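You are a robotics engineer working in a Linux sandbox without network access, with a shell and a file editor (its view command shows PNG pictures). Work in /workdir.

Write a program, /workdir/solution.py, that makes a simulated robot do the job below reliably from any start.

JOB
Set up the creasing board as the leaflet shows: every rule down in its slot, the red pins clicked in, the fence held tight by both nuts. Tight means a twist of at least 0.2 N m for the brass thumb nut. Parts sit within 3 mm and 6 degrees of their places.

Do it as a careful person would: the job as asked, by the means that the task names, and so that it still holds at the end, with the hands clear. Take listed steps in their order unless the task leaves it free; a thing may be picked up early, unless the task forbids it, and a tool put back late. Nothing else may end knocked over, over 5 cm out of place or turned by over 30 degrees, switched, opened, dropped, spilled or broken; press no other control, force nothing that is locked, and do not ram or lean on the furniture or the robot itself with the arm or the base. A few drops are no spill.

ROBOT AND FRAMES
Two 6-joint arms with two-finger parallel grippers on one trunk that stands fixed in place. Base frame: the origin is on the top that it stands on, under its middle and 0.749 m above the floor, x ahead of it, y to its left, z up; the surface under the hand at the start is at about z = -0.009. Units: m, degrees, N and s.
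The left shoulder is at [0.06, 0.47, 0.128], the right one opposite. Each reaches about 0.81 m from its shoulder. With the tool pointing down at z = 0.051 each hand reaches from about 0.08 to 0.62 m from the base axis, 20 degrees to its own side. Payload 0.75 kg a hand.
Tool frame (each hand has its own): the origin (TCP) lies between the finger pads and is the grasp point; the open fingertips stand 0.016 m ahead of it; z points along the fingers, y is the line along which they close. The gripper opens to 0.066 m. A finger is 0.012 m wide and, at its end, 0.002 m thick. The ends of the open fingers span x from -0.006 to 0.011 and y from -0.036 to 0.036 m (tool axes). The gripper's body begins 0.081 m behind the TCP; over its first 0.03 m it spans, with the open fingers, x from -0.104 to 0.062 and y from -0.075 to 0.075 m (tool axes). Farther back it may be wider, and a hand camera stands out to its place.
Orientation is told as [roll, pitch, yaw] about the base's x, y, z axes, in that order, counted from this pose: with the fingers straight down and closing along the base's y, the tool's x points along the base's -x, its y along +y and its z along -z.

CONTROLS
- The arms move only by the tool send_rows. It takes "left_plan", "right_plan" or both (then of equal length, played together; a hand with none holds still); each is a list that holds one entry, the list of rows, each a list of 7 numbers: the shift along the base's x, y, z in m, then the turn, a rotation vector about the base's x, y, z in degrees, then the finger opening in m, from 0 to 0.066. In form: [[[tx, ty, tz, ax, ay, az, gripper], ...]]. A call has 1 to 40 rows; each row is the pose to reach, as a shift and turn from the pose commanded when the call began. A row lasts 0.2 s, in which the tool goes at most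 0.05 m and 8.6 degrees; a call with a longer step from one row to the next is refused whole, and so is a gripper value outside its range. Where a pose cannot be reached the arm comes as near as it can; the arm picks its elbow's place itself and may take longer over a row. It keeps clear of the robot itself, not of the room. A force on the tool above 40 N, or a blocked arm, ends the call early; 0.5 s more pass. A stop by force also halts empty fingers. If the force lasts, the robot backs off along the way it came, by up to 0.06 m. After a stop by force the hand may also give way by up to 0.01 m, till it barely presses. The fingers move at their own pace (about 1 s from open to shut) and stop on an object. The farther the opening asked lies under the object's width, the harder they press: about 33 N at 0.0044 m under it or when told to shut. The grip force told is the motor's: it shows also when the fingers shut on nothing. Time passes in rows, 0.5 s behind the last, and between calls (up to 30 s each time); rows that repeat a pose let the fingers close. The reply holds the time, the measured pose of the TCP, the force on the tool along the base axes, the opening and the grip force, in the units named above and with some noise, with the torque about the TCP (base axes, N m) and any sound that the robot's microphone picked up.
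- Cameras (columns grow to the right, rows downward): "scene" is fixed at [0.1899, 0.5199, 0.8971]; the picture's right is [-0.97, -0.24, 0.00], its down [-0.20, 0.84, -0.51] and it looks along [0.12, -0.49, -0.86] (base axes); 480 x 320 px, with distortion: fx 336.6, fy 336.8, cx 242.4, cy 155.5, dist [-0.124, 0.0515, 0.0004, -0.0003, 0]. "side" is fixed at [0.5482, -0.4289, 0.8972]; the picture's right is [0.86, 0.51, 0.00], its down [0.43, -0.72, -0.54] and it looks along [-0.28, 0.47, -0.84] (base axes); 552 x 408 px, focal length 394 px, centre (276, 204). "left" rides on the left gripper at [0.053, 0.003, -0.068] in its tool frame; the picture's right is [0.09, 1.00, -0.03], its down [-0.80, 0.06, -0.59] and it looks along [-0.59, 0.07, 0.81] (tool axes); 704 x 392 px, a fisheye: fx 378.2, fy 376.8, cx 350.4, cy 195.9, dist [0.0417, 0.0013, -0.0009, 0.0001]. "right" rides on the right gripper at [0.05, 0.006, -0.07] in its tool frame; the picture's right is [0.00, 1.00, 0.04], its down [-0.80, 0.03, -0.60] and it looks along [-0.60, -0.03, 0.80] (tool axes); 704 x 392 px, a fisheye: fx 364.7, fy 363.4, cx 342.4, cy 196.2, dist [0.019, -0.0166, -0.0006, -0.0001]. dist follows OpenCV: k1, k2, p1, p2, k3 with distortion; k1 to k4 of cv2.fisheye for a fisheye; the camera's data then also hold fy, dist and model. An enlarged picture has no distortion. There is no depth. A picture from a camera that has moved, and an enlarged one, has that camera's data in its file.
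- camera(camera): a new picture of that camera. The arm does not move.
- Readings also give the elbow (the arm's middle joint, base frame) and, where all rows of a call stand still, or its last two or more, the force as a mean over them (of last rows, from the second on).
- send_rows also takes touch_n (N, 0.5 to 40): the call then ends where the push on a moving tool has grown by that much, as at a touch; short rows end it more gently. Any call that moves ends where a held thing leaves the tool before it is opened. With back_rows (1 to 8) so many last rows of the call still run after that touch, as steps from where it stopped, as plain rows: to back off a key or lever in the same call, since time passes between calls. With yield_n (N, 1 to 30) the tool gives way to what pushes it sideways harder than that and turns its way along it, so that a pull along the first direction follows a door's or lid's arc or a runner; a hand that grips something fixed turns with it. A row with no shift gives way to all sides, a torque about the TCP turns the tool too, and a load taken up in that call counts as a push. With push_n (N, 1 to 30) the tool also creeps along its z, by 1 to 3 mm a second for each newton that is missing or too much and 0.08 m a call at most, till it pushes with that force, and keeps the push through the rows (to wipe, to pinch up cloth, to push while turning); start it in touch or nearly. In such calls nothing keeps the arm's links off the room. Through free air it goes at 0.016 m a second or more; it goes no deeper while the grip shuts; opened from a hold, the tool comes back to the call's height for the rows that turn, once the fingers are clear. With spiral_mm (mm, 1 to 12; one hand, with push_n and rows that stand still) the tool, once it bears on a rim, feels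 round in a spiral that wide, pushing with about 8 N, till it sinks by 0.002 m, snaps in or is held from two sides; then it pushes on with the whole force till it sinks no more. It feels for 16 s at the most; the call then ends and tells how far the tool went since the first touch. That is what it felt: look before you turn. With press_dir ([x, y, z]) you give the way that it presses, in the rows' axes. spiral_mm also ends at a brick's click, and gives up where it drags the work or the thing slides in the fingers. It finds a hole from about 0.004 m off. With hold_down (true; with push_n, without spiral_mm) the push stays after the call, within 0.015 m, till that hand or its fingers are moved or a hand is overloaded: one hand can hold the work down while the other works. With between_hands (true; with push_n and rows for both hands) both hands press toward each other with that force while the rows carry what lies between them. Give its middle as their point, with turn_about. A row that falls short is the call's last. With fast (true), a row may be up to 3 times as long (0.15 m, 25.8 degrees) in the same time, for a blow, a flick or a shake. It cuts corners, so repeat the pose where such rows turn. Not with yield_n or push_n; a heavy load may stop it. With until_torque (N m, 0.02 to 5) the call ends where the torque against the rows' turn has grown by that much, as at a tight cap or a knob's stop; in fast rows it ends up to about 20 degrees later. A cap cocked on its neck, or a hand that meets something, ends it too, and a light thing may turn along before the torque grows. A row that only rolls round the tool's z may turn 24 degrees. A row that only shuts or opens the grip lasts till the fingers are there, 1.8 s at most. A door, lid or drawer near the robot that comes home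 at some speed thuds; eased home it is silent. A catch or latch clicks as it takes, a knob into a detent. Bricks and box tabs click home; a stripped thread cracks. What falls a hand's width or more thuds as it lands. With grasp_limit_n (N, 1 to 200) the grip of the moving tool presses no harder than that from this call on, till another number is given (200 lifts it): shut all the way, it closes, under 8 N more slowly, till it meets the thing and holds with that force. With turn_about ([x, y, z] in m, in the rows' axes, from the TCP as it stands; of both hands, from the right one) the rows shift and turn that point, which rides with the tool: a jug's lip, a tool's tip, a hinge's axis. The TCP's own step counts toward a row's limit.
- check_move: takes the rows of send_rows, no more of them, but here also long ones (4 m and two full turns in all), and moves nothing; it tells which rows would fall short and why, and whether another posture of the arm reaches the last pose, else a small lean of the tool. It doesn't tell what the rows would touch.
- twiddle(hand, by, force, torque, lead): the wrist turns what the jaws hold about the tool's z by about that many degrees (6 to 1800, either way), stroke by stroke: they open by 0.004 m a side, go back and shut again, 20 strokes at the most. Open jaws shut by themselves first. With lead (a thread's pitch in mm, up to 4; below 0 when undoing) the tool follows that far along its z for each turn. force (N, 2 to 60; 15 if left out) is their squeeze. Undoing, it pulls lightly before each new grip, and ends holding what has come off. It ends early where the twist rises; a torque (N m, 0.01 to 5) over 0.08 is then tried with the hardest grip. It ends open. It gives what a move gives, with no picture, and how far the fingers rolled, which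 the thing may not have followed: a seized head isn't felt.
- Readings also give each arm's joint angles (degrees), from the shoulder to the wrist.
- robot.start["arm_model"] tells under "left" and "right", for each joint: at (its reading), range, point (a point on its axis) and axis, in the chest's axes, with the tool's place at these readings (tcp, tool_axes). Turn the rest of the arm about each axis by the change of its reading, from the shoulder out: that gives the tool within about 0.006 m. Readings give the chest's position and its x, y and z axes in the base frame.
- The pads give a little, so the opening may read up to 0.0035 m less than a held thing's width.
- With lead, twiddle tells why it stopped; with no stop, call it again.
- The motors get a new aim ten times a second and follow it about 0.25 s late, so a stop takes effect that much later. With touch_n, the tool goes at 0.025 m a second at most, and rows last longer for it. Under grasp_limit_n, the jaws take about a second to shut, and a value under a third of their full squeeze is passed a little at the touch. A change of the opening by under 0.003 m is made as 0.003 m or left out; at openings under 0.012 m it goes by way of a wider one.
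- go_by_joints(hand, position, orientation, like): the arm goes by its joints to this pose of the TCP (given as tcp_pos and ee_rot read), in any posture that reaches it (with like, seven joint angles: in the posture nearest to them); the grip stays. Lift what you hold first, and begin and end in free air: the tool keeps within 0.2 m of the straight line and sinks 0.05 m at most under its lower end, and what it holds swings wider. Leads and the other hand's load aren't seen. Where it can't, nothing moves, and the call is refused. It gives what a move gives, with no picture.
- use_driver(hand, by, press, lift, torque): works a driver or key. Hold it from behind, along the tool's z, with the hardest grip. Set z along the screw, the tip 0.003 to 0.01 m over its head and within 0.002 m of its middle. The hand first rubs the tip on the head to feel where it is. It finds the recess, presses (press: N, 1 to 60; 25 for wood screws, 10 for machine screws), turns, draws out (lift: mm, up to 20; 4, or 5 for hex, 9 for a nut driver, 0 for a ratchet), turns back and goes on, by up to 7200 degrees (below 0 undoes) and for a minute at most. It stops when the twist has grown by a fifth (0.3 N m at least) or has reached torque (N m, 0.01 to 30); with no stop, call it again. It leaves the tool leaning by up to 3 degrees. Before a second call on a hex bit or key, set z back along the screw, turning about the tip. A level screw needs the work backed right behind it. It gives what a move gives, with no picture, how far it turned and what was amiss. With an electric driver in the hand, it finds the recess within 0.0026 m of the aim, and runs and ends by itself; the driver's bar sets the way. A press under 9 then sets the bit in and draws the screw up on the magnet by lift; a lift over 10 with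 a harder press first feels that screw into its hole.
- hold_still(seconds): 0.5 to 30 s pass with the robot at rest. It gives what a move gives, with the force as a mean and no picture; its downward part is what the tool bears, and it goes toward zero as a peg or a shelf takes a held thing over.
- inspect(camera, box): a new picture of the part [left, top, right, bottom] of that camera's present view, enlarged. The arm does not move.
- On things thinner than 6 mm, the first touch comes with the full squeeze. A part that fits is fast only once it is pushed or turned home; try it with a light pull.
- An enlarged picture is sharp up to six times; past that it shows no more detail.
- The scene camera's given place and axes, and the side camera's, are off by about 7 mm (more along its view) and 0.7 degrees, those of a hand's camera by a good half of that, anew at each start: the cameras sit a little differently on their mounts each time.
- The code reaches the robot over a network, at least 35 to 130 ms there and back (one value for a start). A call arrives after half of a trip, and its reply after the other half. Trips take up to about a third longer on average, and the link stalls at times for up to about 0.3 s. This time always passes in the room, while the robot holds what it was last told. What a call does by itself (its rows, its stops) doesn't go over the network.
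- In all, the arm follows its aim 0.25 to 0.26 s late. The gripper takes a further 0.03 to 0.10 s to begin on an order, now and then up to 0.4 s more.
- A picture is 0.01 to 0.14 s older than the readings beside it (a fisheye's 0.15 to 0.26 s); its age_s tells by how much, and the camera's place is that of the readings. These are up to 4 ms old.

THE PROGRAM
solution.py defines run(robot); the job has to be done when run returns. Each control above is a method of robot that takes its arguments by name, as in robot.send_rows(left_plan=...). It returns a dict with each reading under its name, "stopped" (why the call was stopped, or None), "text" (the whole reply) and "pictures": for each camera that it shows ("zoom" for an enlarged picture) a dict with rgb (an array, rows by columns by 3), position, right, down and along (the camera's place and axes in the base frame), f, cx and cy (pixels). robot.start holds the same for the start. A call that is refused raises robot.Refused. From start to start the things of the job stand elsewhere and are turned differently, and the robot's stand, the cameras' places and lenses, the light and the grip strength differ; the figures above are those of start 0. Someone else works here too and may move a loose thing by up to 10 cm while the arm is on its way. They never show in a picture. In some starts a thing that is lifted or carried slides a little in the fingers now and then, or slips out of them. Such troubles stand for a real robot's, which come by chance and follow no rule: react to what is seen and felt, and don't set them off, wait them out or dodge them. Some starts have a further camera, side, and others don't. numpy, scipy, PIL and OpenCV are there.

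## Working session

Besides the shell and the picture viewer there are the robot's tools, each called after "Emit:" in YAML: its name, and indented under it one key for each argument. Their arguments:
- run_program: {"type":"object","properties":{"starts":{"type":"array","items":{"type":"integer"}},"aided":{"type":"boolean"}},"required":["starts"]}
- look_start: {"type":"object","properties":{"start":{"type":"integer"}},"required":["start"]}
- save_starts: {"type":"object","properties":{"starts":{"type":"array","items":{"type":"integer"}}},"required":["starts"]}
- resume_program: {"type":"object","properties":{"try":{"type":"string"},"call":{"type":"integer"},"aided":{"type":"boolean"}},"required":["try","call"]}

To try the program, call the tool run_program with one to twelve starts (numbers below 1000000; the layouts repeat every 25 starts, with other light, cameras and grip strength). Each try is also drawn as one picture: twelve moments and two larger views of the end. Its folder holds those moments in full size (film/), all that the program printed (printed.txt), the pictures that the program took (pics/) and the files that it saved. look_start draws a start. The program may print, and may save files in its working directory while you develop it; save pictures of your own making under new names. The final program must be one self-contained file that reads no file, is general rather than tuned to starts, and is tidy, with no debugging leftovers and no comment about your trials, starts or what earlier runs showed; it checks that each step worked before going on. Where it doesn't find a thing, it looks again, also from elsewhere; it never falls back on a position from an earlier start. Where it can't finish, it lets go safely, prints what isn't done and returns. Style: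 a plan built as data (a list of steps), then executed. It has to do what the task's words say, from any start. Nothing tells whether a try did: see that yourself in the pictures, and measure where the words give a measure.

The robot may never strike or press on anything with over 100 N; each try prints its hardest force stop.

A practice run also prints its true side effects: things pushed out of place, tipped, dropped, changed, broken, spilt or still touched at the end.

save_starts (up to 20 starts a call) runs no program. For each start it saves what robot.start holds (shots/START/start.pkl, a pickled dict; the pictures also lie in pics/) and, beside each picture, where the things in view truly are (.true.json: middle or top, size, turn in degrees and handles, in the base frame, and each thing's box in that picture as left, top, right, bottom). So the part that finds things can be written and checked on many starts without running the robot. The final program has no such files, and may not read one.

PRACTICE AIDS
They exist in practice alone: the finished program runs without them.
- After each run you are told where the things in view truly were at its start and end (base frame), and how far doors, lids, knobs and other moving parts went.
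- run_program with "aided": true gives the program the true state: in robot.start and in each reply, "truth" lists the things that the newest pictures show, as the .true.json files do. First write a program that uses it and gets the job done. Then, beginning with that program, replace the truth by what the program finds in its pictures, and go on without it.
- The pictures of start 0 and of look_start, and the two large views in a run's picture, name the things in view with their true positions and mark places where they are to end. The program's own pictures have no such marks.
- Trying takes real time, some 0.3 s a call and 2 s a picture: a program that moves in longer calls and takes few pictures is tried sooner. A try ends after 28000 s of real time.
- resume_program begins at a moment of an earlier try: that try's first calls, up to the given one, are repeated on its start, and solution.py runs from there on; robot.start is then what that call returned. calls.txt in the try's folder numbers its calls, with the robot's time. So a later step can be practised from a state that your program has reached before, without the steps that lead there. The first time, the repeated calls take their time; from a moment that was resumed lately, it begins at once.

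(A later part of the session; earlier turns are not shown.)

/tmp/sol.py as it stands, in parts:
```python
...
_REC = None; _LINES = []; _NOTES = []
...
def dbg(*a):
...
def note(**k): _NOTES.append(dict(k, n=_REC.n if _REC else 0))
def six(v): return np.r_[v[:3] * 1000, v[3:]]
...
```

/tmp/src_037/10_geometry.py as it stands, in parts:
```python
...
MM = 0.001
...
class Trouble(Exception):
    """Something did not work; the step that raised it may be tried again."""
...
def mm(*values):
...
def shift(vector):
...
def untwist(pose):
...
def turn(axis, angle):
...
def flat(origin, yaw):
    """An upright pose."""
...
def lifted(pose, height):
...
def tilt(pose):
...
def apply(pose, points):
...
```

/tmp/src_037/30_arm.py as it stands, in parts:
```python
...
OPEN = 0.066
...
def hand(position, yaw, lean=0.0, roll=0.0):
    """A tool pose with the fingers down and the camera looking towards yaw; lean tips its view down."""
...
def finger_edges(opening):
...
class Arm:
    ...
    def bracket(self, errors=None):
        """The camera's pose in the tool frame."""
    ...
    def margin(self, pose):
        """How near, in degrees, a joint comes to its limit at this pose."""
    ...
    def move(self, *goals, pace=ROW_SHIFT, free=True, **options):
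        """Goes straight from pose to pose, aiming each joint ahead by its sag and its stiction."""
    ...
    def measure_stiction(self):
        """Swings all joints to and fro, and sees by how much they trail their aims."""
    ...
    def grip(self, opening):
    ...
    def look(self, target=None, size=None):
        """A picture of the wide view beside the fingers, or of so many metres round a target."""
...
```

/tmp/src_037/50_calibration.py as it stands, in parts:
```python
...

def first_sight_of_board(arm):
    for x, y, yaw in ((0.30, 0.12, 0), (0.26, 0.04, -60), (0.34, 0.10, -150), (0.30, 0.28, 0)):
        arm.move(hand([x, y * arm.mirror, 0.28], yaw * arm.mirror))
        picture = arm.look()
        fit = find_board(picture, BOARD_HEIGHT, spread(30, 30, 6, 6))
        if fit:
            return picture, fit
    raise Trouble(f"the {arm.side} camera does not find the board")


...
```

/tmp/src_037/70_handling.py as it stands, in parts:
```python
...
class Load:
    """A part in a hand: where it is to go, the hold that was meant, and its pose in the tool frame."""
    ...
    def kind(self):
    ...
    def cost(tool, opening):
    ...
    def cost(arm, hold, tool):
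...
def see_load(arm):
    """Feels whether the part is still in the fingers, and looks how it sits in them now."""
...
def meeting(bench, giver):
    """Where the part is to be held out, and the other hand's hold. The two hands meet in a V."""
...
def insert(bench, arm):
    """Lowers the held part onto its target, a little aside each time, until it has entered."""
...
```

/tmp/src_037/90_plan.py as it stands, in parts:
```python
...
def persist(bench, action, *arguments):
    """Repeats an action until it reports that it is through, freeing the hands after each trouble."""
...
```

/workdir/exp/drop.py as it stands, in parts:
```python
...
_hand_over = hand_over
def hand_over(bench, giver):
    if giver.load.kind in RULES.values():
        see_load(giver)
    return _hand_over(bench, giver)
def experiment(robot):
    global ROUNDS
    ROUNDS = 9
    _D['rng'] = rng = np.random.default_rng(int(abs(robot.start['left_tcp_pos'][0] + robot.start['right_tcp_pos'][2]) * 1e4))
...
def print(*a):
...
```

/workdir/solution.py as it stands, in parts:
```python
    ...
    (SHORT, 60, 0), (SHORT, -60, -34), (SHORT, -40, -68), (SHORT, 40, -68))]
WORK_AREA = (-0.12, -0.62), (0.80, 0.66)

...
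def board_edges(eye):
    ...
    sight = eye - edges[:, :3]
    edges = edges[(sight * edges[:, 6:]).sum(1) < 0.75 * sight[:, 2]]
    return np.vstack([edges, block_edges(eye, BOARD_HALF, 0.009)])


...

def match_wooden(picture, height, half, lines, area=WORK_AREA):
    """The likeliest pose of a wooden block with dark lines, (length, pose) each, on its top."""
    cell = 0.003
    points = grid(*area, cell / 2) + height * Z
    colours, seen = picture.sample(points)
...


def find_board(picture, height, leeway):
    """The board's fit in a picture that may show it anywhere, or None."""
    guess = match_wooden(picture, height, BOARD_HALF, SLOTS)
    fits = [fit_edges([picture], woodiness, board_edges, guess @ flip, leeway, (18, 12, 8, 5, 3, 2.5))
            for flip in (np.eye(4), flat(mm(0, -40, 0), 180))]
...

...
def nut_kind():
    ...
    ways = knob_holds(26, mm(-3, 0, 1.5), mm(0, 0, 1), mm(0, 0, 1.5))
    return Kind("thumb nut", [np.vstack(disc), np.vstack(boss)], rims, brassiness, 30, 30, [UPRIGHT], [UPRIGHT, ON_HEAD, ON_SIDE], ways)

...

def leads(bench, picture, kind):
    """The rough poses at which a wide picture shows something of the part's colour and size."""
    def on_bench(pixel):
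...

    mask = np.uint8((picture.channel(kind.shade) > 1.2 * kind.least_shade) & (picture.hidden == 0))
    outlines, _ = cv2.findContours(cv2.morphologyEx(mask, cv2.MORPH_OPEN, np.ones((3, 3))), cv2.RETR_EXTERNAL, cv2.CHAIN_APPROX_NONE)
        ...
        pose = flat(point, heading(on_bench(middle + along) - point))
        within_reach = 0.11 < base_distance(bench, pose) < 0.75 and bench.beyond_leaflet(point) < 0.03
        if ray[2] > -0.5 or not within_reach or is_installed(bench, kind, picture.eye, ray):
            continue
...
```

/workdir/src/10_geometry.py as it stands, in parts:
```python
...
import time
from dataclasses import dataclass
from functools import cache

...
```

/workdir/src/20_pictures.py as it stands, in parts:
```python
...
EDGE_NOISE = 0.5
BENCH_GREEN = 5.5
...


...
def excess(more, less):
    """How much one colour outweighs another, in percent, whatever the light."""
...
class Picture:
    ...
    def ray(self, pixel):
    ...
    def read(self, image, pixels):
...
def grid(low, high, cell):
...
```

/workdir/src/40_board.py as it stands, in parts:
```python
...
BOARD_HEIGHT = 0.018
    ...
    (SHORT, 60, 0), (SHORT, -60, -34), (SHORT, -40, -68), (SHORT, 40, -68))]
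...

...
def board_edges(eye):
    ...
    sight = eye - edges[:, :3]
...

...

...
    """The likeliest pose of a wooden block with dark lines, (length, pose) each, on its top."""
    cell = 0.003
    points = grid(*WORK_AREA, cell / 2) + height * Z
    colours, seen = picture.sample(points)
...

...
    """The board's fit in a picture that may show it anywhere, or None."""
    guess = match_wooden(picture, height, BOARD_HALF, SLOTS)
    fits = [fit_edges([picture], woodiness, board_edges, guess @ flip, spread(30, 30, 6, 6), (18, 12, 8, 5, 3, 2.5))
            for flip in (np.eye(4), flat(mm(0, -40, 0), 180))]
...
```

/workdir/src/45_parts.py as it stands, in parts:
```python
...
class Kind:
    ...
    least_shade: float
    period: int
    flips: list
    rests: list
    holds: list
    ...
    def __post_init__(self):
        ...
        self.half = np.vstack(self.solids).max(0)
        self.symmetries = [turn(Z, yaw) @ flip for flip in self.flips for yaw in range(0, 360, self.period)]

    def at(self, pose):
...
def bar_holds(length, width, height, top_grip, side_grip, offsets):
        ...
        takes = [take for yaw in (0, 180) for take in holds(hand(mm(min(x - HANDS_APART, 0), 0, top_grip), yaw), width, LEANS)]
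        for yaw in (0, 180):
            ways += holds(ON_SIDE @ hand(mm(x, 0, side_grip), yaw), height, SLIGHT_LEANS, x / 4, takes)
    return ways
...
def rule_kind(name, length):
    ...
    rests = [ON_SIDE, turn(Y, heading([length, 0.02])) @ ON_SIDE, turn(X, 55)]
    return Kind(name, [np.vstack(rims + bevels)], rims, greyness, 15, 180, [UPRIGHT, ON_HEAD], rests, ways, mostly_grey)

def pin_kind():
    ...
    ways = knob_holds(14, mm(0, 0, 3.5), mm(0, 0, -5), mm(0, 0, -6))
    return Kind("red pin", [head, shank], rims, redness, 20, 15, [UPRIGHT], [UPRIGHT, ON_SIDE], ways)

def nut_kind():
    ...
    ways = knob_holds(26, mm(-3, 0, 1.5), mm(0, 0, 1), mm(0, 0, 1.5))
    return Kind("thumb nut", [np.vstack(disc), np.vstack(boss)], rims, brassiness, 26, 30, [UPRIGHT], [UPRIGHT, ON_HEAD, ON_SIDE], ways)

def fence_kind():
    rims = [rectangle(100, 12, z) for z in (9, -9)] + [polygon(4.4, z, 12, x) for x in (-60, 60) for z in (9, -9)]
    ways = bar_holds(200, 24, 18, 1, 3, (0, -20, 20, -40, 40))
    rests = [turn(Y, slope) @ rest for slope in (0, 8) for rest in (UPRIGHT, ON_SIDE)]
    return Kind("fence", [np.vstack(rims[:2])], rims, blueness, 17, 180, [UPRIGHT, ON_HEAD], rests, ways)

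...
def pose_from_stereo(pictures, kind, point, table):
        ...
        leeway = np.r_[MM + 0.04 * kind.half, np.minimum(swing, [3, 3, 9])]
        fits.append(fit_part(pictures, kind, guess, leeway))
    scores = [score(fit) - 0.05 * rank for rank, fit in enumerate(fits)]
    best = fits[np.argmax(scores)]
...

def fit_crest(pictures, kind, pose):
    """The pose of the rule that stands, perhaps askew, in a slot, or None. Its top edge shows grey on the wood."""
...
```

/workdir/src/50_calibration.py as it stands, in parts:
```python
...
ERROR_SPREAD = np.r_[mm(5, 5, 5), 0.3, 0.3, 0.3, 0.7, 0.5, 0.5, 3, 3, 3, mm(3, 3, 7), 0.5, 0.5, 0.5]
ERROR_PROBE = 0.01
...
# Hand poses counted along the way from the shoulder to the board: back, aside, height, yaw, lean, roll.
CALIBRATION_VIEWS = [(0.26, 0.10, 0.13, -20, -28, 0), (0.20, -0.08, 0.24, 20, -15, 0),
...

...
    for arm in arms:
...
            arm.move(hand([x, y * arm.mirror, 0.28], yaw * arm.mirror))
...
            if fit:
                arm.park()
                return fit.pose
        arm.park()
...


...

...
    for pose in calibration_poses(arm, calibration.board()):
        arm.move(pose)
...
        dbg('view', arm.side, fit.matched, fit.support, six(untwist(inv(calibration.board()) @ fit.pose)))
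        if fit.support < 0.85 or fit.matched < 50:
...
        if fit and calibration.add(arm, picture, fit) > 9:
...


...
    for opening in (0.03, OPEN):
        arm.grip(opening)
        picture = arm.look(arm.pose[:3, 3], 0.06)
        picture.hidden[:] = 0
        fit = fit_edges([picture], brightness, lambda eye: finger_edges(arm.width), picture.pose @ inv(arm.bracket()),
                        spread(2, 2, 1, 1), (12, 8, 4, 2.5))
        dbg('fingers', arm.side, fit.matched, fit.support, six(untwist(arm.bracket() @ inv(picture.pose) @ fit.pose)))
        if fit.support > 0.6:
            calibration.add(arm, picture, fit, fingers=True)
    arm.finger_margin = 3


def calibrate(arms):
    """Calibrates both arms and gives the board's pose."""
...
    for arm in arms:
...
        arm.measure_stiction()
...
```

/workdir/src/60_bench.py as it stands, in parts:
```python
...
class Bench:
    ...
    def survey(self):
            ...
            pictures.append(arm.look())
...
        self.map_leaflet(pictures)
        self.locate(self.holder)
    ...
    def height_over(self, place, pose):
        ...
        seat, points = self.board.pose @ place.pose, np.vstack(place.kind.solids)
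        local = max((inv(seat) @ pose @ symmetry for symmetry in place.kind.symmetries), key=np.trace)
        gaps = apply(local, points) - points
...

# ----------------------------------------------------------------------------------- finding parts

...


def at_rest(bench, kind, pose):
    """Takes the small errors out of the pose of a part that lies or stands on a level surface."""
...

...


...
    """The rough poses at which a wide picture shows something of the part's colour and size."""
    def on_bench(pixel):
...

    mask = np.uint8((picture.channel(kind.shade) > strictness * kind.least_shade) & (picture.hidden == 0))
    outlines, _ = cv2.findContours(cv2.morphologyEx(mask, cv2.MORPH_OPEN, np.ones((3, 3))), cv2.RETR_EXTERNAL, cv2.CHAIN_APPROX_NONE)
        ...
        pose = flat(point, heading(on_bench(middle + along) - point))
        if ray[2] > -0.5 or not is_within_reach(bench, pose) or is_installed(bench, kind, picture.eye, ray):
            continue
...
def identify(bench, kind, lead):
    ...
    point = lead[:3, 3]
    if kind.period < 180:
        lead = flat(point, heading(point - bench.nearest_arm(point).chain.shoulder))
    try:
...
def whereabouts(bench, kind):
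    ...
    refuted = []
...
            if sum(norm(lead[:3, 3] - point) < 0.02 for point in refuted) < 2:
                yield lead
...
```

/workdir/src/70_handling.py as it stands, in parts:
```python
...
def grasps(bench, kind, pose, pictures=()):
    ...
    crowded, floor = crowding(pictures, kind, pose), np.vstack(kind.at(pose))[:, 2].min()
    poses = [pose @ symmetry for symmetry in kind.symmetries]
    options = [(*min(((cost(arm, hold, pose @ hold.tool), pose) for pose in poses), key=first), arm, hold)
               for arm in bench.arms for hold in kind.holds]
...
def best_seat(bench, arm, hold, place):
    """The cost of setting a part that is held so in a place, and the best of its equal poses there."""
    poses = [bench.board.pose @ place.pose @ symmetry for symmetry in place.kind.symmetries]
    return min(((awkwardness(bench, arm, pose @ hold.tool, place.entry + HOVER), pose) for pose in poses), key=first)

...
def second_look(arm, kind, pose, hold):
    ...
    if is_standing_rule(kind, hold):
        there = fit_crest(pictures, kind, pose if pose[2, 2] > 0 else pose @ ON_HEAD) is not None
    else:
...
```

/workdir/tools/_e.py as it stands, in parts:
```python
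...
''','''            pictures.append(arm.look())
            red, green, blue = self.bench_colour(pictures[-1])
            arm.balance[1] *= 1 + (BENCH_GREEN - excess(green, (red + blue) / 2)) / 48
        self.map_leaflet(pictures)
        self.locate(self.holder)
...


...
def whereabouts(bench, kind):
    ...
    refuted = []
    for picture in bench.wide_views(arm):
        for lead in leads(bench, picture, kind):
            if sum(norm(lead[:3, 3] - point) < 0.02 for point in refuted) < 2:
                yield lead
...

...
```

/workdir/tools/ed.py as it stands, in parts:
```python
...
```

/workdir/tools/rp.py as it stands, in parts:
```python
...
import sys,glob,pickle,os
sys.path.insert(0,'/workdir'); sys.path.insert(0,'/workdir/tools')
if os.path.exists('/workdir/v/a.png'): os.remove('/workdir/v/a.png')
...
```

```bash
cd /workdir && cp -r src /tmp/src_037 && cd tools && cat > /tmp/e1.py <<'E'
import sys; sys.path.insert(0,'/workdir/tools')
from ed import *
edit('40')
rep("WORK_AREA = (-0.12, -0.62), (0.80, 0.66)","WORK_AREA = (-0.12, -0.47), (0.80, 0.70)")
rep("""    edges = edges[(sight * edges[:, 6:]).sum(1) < 0.75 * sight[:, 2]]
    return np.vstack([edges, block_edges(eye, BOARD_HALF, 0.009)])""",
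"""    slant = (sight * edges[:, 6:]).sum(1) / sight[:, 2]
    return np.vstack([edges[(-1.7 < slant) & (slant < 0.75)], block_edges(eye, BOARD_HALF, 0.009)])""")
rep("def match_wooden(picture, height, half, lines, area=WORK_AREA):","def match_wooden(picture, height, half, lines):")
rep("grid(*area, cell / 2)","grid(*WORK_AREA, cell / 2)")
rep("def find_board(picture, height, leeway):","def find_board(picture, height):")
rep("guess @ flip, leeway, (18","guess @ flip, spread(30, 30, 6, 6), (18")
edit('50')
rep('''def first_sight_of_board(arm):
    for x, y, yaw in ((0.30, 0.12, 0), (0.26, 0.04, -60), (0.34, 0.10, -150), (0.30, 0.28, 0)):
        arm.move(hand([x, y * arm.mirror, 0.28], yaw * arm.mirror))
        picture = arm.look()
        fit = find_board(picture, BOARD_HEIGHT, spread(30, 30, 6, 6))
        if fit:
            return picture, fit
    raise Trouble(f"the {arm.side} camera does not find the board")
''','''def first_sight_of_board(arms):
    """Looks about for the board, and gives its pose as an arm that is not yet calibrated sees it."""
    for arm in arms:
        for x, y, yaw in FIRST_VIEWS:
            arm.move(hand([x, y * arm.mirror, 0.28], yaw * arm.mirror))
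            guess = match_wooden(arm.look(), BOARD_HEIGHT, BOARD_HALF, SLOTS)
            fit = find_board(arm.look(guess[:3, 3], 0.21), BOARD_HEIGHT)
            if fit:
                arm.park()
                return fit.pose
        arm.park()
    raise Trouble("the cameras do not find the board")
''')
rep('''ERROR_PROBE = 0.01
''','''ERROR_PROBE = 0.01
FIRST_VIEWS = [(0.30, 0.12, 0), (0.26, 0.04, -60), (0.34, 0.10, -150), (0.30, 0.28, 0)]
''')
s=open('/workdir/src/50_calibration.py').read()
i=s.index('def calibrate(arms):')
s=s[:i]+'''def sight_board(calibration, arm):
    """Adds the board, as it is seen from all round, to the calibration."""
    known = len(calibration.sightings)
    for pose in calibration_poses(arm, calibration.board()):
        arm.move(pose)
        board = calibration.board()
        picture = arm.look(board[:3, 3], 0.19)
        fit = fit_edges([picture], woodiness, board_edges, board, spread(15, 15, 3, 3), (16, 10, 5, 3, 2.5))
        dbg('view', arm.side, fit.matched, fit.support, six(untwist(inv(calibration.board()) @ fit.pose)))
        if fit.support < 0.85 or fit.matched < 50:
            fit = find_board(picture, board[2, 3])
        if fit and calibration.add(arm, picture, fit) > 9:
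            raise Trouble("the views of the board do not agree")
    if len(calibration.sightings) < known + 5:
        raise Trouble(f"the {arm.side} camera got too few views of the board")


def sight_fingers(calibration, arm):
    """Adds the fingers, as the hand's own camera sees them, to the calibration."""
    for opening in (0.03, OPEN):
        arm.grip(opening)
        picture = arm.look(arm.pose[:3, 3], 0.06)
        picture.hidden[:] = 0
        fit = fit_edges([picture], brightness, lambda eye: finger_edges(arm.width), picture.pose @ inv(arm.bracket()),
                        spread(2, 2, 1, 1), (12, 8, 4, 2.5))
        dbg('fingers', arm.side, fit.matched, fit.support, six(untwist(arm.bracket() @ inv(picture.pose) @ fit.pose)))
        if fit.support > 0.6:
            calibration.add(arm, picture, fit, fingers=True)
    arm.finger_margin = 3


def calibrate(arms):
    """Calibrates both arms and gives the board's pose."""
    calibration = Calibration(arms, first_sight_of_board(arms))
    for arm in arms:
        arm.move(hand([0.30, 0.12 * arm.mirror, 0.28], 0))
        arm.measure_stiction()
        sight_board(calibration, arm)
        sight_fingers(calibration, arm)
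        dbg('errors', calibration.solve(), six(arm.errors[:6]), arm.errors[6:12], six(arm.errors[12:]), calibration.state[-4:] * [1000, 1000, 1000, 1])
        arm.move(lifted(arm.pose, 0.08))
        arm.park()
    note(errors=[a.errors for a in arms], board=calibration.board(), mounts=[a.mount for a in arms])
    return calibration.board()
'''
open('/workdir/src/50_calibration.py','w').write(s)
edit('20')
rep("BENCH_GREEN = 5.5\n","BENCH_GREEN = 5.5\nBENCH_TINT = np.array([0.974, 1.12, 1.026])\n")
edit('60')
rep('''            red, green, blue = self.bench_colour(pictures[-1])
            arm.balance[1] *= 1 + (BENCH_GREEN - excess(green, (red + blue) / 2)) / 48
''','''            gain = BENCH_TINT / self.bench_colour(pictures[-1])
            arm.balance *= gain / gain.mean()
''')
rep('''def leads(bench, picture, kind):
    """The rough poses at which a wide picture shows something of the part's colour and size."""''',
'''def leads(bench, picture, kind, strictness):
    """The rough poses at which a wide picture shows something of the part's colour and size."""''')
rep("> 1.2 * kind.least_shade)","> strictness * kind.least_shade)")
rep('''        within_reach = 0.11 < base_distance(bench, pose) < 0.75 and bench.beyond_leaflet(point) < 0.03
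        if ray[2] > -0.5 or not within_reach or is_installed''','''        if ray[2] > -0.5 or not is_within_reach(bench, pose) or is_installed''')
rep('''def leads(bench''','''def is_within_reach(bench, pose):
    in_area = (WORK_AREA[0] < pose[:2, 3]).all() and (pose[:2, 3] < WORK_AREA[1]).all()
    return in_area and 0.11 < base_distance(bench, pose) < 0.75 and bench.beyond_leaflet(pose[:3, 3]) < 0.03


def leads(bench''')
rep('''    for picture in bench.wide_views(arm):
        for lead in leads(bench, picture, kind):
            if sum''','''    for strictness, pictures in zip(STRICTNESS, itertools.tee(bench.wide_views(arm), len(STRICTNESS))):
        for lead in (lead for picture in pictures for lead in leads(bench, picture, kind, strictness)):
            if sum''')
rep('''# ----------------------------------------------------------------------------------- finding parts

''','''# ----------------------------------------------------------------------------------- finding parts

# The wide pictures are searched for a part's colour again and again, with these multiples of its least shade.
STRICTNESS = (1.2, 0.9, 1.6, 0.7)


''')
edit('45')
rep("rims, brassiness, 30, 30,","rims, brassiness, 26, 30,")
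E
python3 /tmp/e1.py; cat ../exp/survey.py; cat _d.py
```

```text
def experiment(robot):
    arms=[Arm(robot,s) for s in('left','right')]
    for a in arms[::-1]: a.park()
    for a in arms:
        p=a.look(); dbg(p.focal,p.centre,a.joints,a.aim-a.joints)
        a.move(hand([0.30,0.12*a.mirror,0.28],0,0)); p=a.look()
        a.move(hand([0.30,0.25*a.mirror,0.28],-170*a.mirror,10)); p=a.look()
        a.park()
"""feasibility after drops"""
from offline import *
bad=[]; n=0
for i in map(int,sys.argv[1:]):
    rng=np.random.default_rng(i); b,T=make(i); t0=time.time()
    if b is None or not any("rule" in t["name"] for t in T): continue
    hc=np.mean([t['centre'] for t in T if 'rule' in t['name']],0); line=[]
    for name,places,rests in (('long creasing rule',RULE_PLACES[:2],[ON_SIDE]*2),('medium creasing rule',RULE_PLACES[2:4],[ON_SIDE]*2),('short creasing rule',RULE_PLACES[4:],[ON_SIDE]),('red side pin',PIN_PLACES,[ON_SIDE,ON_SIDE,ON_HEAD]),('blue fence bar',[FENCE_PLACE],[UPRIGHT,ON_SIDE]*2),('brass thumb nut',NUT_PLACES,[UPRIGHT,ON_HEAD,ON_SIDE])):
        things=[t for t in T if t['name']==name]
        for place,t in zip(sorted(places,key=lambda p:-norm((b.board.pose@p.pose)[:3,3]-hc)),things):
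            for rest in rests:
                a,c=np.array(t['centre']),(b.board.pose@place.pose)[:3,3]; p=a+(c-a)*np.clip(rng.uniform(-.2,1.3),0,1)+rng.normal(size=3)*0.025; p[2]=0
                P=flat(p,rng.uniform(0,360))@rest
                P=lifted(P,b.table+0.018*(b.board.distance(p[None])<0)-np.vstack(place.kind.at(P))[:,2].min())
                r=route(b,place,P); n+=1
                if r[-2:].isupper(): line.append(f'{name[:6]} t{tilt(P):.0f} {(p[:2]*1000).round()} {r}')
            b.filled.append(place)
    print(i,round(time.time()-t0),' | '.join(line),flush=True)
print(n)
```

```bash
cd /workdir/tools && cat > /tmp/e2.py <<'E'
import sys; sys.path.insert(0,'/workdir/tools')
from ed import *
edit('10')
rep("from dataclasses import dataclass\n","from dataclasses import dataclass, replace\n")
edit('45')
rep("""    period: int
    flips: list
""","""    period: int
""")
rep("""        self.symmetries = [turn(Z, yaw) @ flip for flip in self.flips for yaw in range(0, 360, self.period)]
""","""        self.symmetries = [turn(Z, yaw) for yaw in range(0, 360, self.period)]
        self.is_bar = self.period == 180

    def alike(self, pose):
        \"\"\"The poses that look the same as this one. A bar on its side does not show where its top is.\"\"\"
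        flips = [UPRIGHT, ON_HEAD] if self.is_bar and abs(pose[2, 2]) < 0.7 else [UPRIGHT]
        return [pose @ symmetry @ flip for flip in flips for symmetry in self.symmetries]
""")
rep("180, [UPRIGHT, ON_HEAD], rests, ways, mostly_grey)","180, rests, ways, mostly_grey)")
rep("""    return Kind("red pin", [head, shank], rims, redness, 20, 15, [UPRIGHT], [UPRIGHT, ON_SIDE], ways)""",
"""    rests = [UPRIGHT, ON_SIDE, turn(X, 60), turn(X, 120), ON_HEAD]
    return Kind("red pin", [head, shank], rims, redness, 20, 15, rests, ways)""")
rep("26, 30, [UPRIGHT], [UPRIGHT, ON_HEAD, ON_SIDE]","26, 30, [UPRIGHT, ON_HEAD, ON_SIDE]")
rep("""    ways = bar_holds(200, 24, 18, 1, 3, (0, -20, 20, -40, 40))
""","""    ways = bar_holds(200, 24, 18, 1, 3, (0, -20, 20, -40, 40))
    ways += holds(ON_HEAD @ hand(MM * Z, 0), 24, SLIGHT_LEANS, takes=[way for way in ways if way.takes and way.tool[0, 3] > 0.03])
""")
rep("17, 180, [UPRIGHT, ON_HEAD], rests, ways)","17, 180, rests, ways)")
rep("""        for yaw in (0, 180):
            ways += holds(ON_SIDE""","""        takes = [take for take in takes if x > HANDS_APART or take.tool[0, 2] > -0.3]
        for yaw in (0, 180):
            ways += holds(ON_SIDE""")
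rep("""        fits.append(fit_part(pictures, kind, guess, leeway))
""","""        fits.append(fit_part(pictures, kind, guess, leeway))
""")
edit('60')
rep("local = max((inv(seat) @ pose @ symmetry for symmetry in place.kind.symmetries), key=np.trace)","local = max(place.kind.alike(inv(seat) @ pose), key=np.trace)")
rep("    if kind.period < 180:\n","    if not kind.is_bar:\n")
edit('70')
rep("""    poses = [pose @ symmetry for symmetry in kind.symmetries]
    options = [(*min(((cost(arm, hold, pose @ hold.tool), pose) for pose in poses), key=first), arm, hold)""",
"""    poses = kind.alike(pose)
    options = [(*min(((cost(arm, hold, pose @ hold.tool), pose) for pose in poses), key=first), arm, hold)""")
rep("    poses = [bench.board.pose @ place.pose @ symmetry for symmetry in place.kind.symmetries]\n","    poses = place.kind.alike(bench.board.pose @ place.pose)\n")
rep("fit_crest(pictures, kind, pose if pose[2, 2] > 0 else pose @ ON_HEAD)","fit_crest(pictures, kind, pose)")
rep('''def hand_over(bench, giver):
    """Passes the part to the other hand, which takes it from another side."""
    taker, load = bench.other(giver), giver.load
    offer, take = meeting(bench, giver)
    bench.travel(giver, offer)
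    see_load(giver)
''','''def hold_out(bench, giver):
    """Holds the part out to the other hand, and gives the hold by which that is to take it."""
    offer, take = meeting(bench, giver)
    bench.travel(giver, offer)
    see_load(giver)
    return take


def top_evidence(arm):
    """Looks closely at a rule that is held flat. Above zero if the edge taken for its top is the bevelled one."""
    load, reach = arm.load, arm.load.kind.half[0] - 0.017
    pose = arm.pose @ load.pose @ shift(np.clip(apply(inv(load.pose), 0.03 * X)[0], -reach, reach) * X)
    picture = arm.look(pose[:3, 3], 0.021)
    top, foot = (bevel_clarity(picture, pose @ flip) for flip in (UPRIGHT, ON_HEAD))
    note(bevel='held', pose=pose, x=0, kind=load.kind.name)
    dbg('BEVEL', top, foot)
    return (top - foot) / (top + foot + 1e-9)


def find_top(bench, arm):
    """Finds out, in the light of two places, which edge of a rule that is held flat is its top."""
    see_load(arm)
    evidence, load = top_evidence(arm), arm.load
    hold_out(bench, arm)
    if evidence + top_evidence(arm) < 0:
        load.pose, load.hold = load.pose @ ON_HEAD, replace(load.hold, tool=ON_HEAD @ load.hold.tool)


def hand_over(bench, giver):
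    """Passes the part to the other hand, which takes it from another side."""
    taker, load = bench.other(giver), giver.load
    if load.kind in RULES.values():
        find_top(bench, giver)
    take = hold_out(bench, giver)
''')
E
python3 /tmp/e2.py; cat > _g.py <<'E'
"""meeting feasibility for every hold"""
from offline import *
b,T=make(0)
def tryit(arm,hold,place):
    arm.load=Load(place,hold,inv(hold.tool))
    try:
        o,take=meeting(b,arm); return take,min(arm.margin(o),b.other(arm).margin(o@inv(hold.tool)@take.tool))
    except Exception as e: return None,-1
    finally: arm.load=None
for place in (RULE_PLACES[0],RULE_PLACES[2],RULE_PLACES[4],FENCE_PLACE):
    for arm in b.arms:
        for flip in (UPRIGHT,ON_HEAD,turn(Y,180)):
            if place is FENCE_PLACE and flip is not UPRIGHT: continue
            print(place.kind.name,arm.side,' '.join('%3d'%tryit(arm,replace(h,tool=flip@h.tool),place)[1] for h in place.kind.holds if h.takes))
E
python3 _g.py
```

```text
long rule left  19  19  20  20  20  23  18  17  19  18  19  23  16  15  17  17  18  23
long rule left  23  23  23  21  21  20  23  23  23  19  20  19  23  23  23  18  19  31
long rule left  23  23  23  21  21  20  23  23  23  19  20  19  23  23  23  18  19  31
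long rule right  23  23  24  21  22  22  23  23  24  23  21  24  23  23  24  32  20  31
long rule right  20  19  21  25  21  24  18  17  20  24  20  24  16  15  19  17  19  24
long rule right  20  19  21  25  21  24  18  17  20  24  20  24  16  15  19  17  19  24
medium rule left  20  25  22  25  24  25  19  24  22  24  25  26  19  24  22  24  25  26
medium rule left  23  23  24  23  23  23  23  23  24  23  23  23  23  23  24  23  23  23
medium rule left  23  23  24  23  23  23  23  23  24  23  23  23  23  23  24  23  23  23
medium rule right  23  23  23  21  21  20  23  23  23  19  20  19  23  23  23  19  20  18
medium rule right  19  19  20  20  20  23  18  17  19  18  19  23  18  17  18  18  19  23
medium rule right  19  19  20  20  20  23  18  17  19  18  19  23  18  17  18  18  19  23
short rule left  16  25   9  24  22  25
short rule left  23  24  21  34  33  24
short rule left  24  22  25  23  25  21
short rule right  22  22  23  15  15  15
short rule right  18  18  18  21  21  22
short rule right  18  18  18  21  21  23
fence left  20  19  22  25  23  25  19  17  21  24  21  26  18  24  20  18  21  24  19  18  21
fence right  22  24  21  33  33  24  34  24  25  33  25  24  34  24  24  32  24  24  31  31  23
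```

```bash
cd /workdir && cat > exp/survey.py <<'E'
def experiment(robot):
    bench = Bench(robot)
    if not persist(bench, Bench.survey): return
    _print('survey setbacks', bench.setbacks, _REC.n)
    for kind in (PIN, NUT, FENCE):
        bench.begin_part()
        try:
            pose, _ = find(bench, kind)
        except Trouble as t:
            _print(t); continue
        dbg('FOUND', kind.name, pose[:3, 3] * 1000, tilt(pose))
    for x in (-60, 60):
        hole = apply(pose, mm(x, 0, 9))
        arm = bench.nearest_arm(hole)
        try:
            bench.look_from(arm, bench.vantage(arm, hole, 0.07), hole, 0.02)
            note(hole=hole, pose=pose)
        except Trouble as t:
            _print(t)
    persist(bench, clear_hands)
import builtins
_print = builtins.print
E
python3 build.py exp/survey.py
```

```text
2084 lines
```

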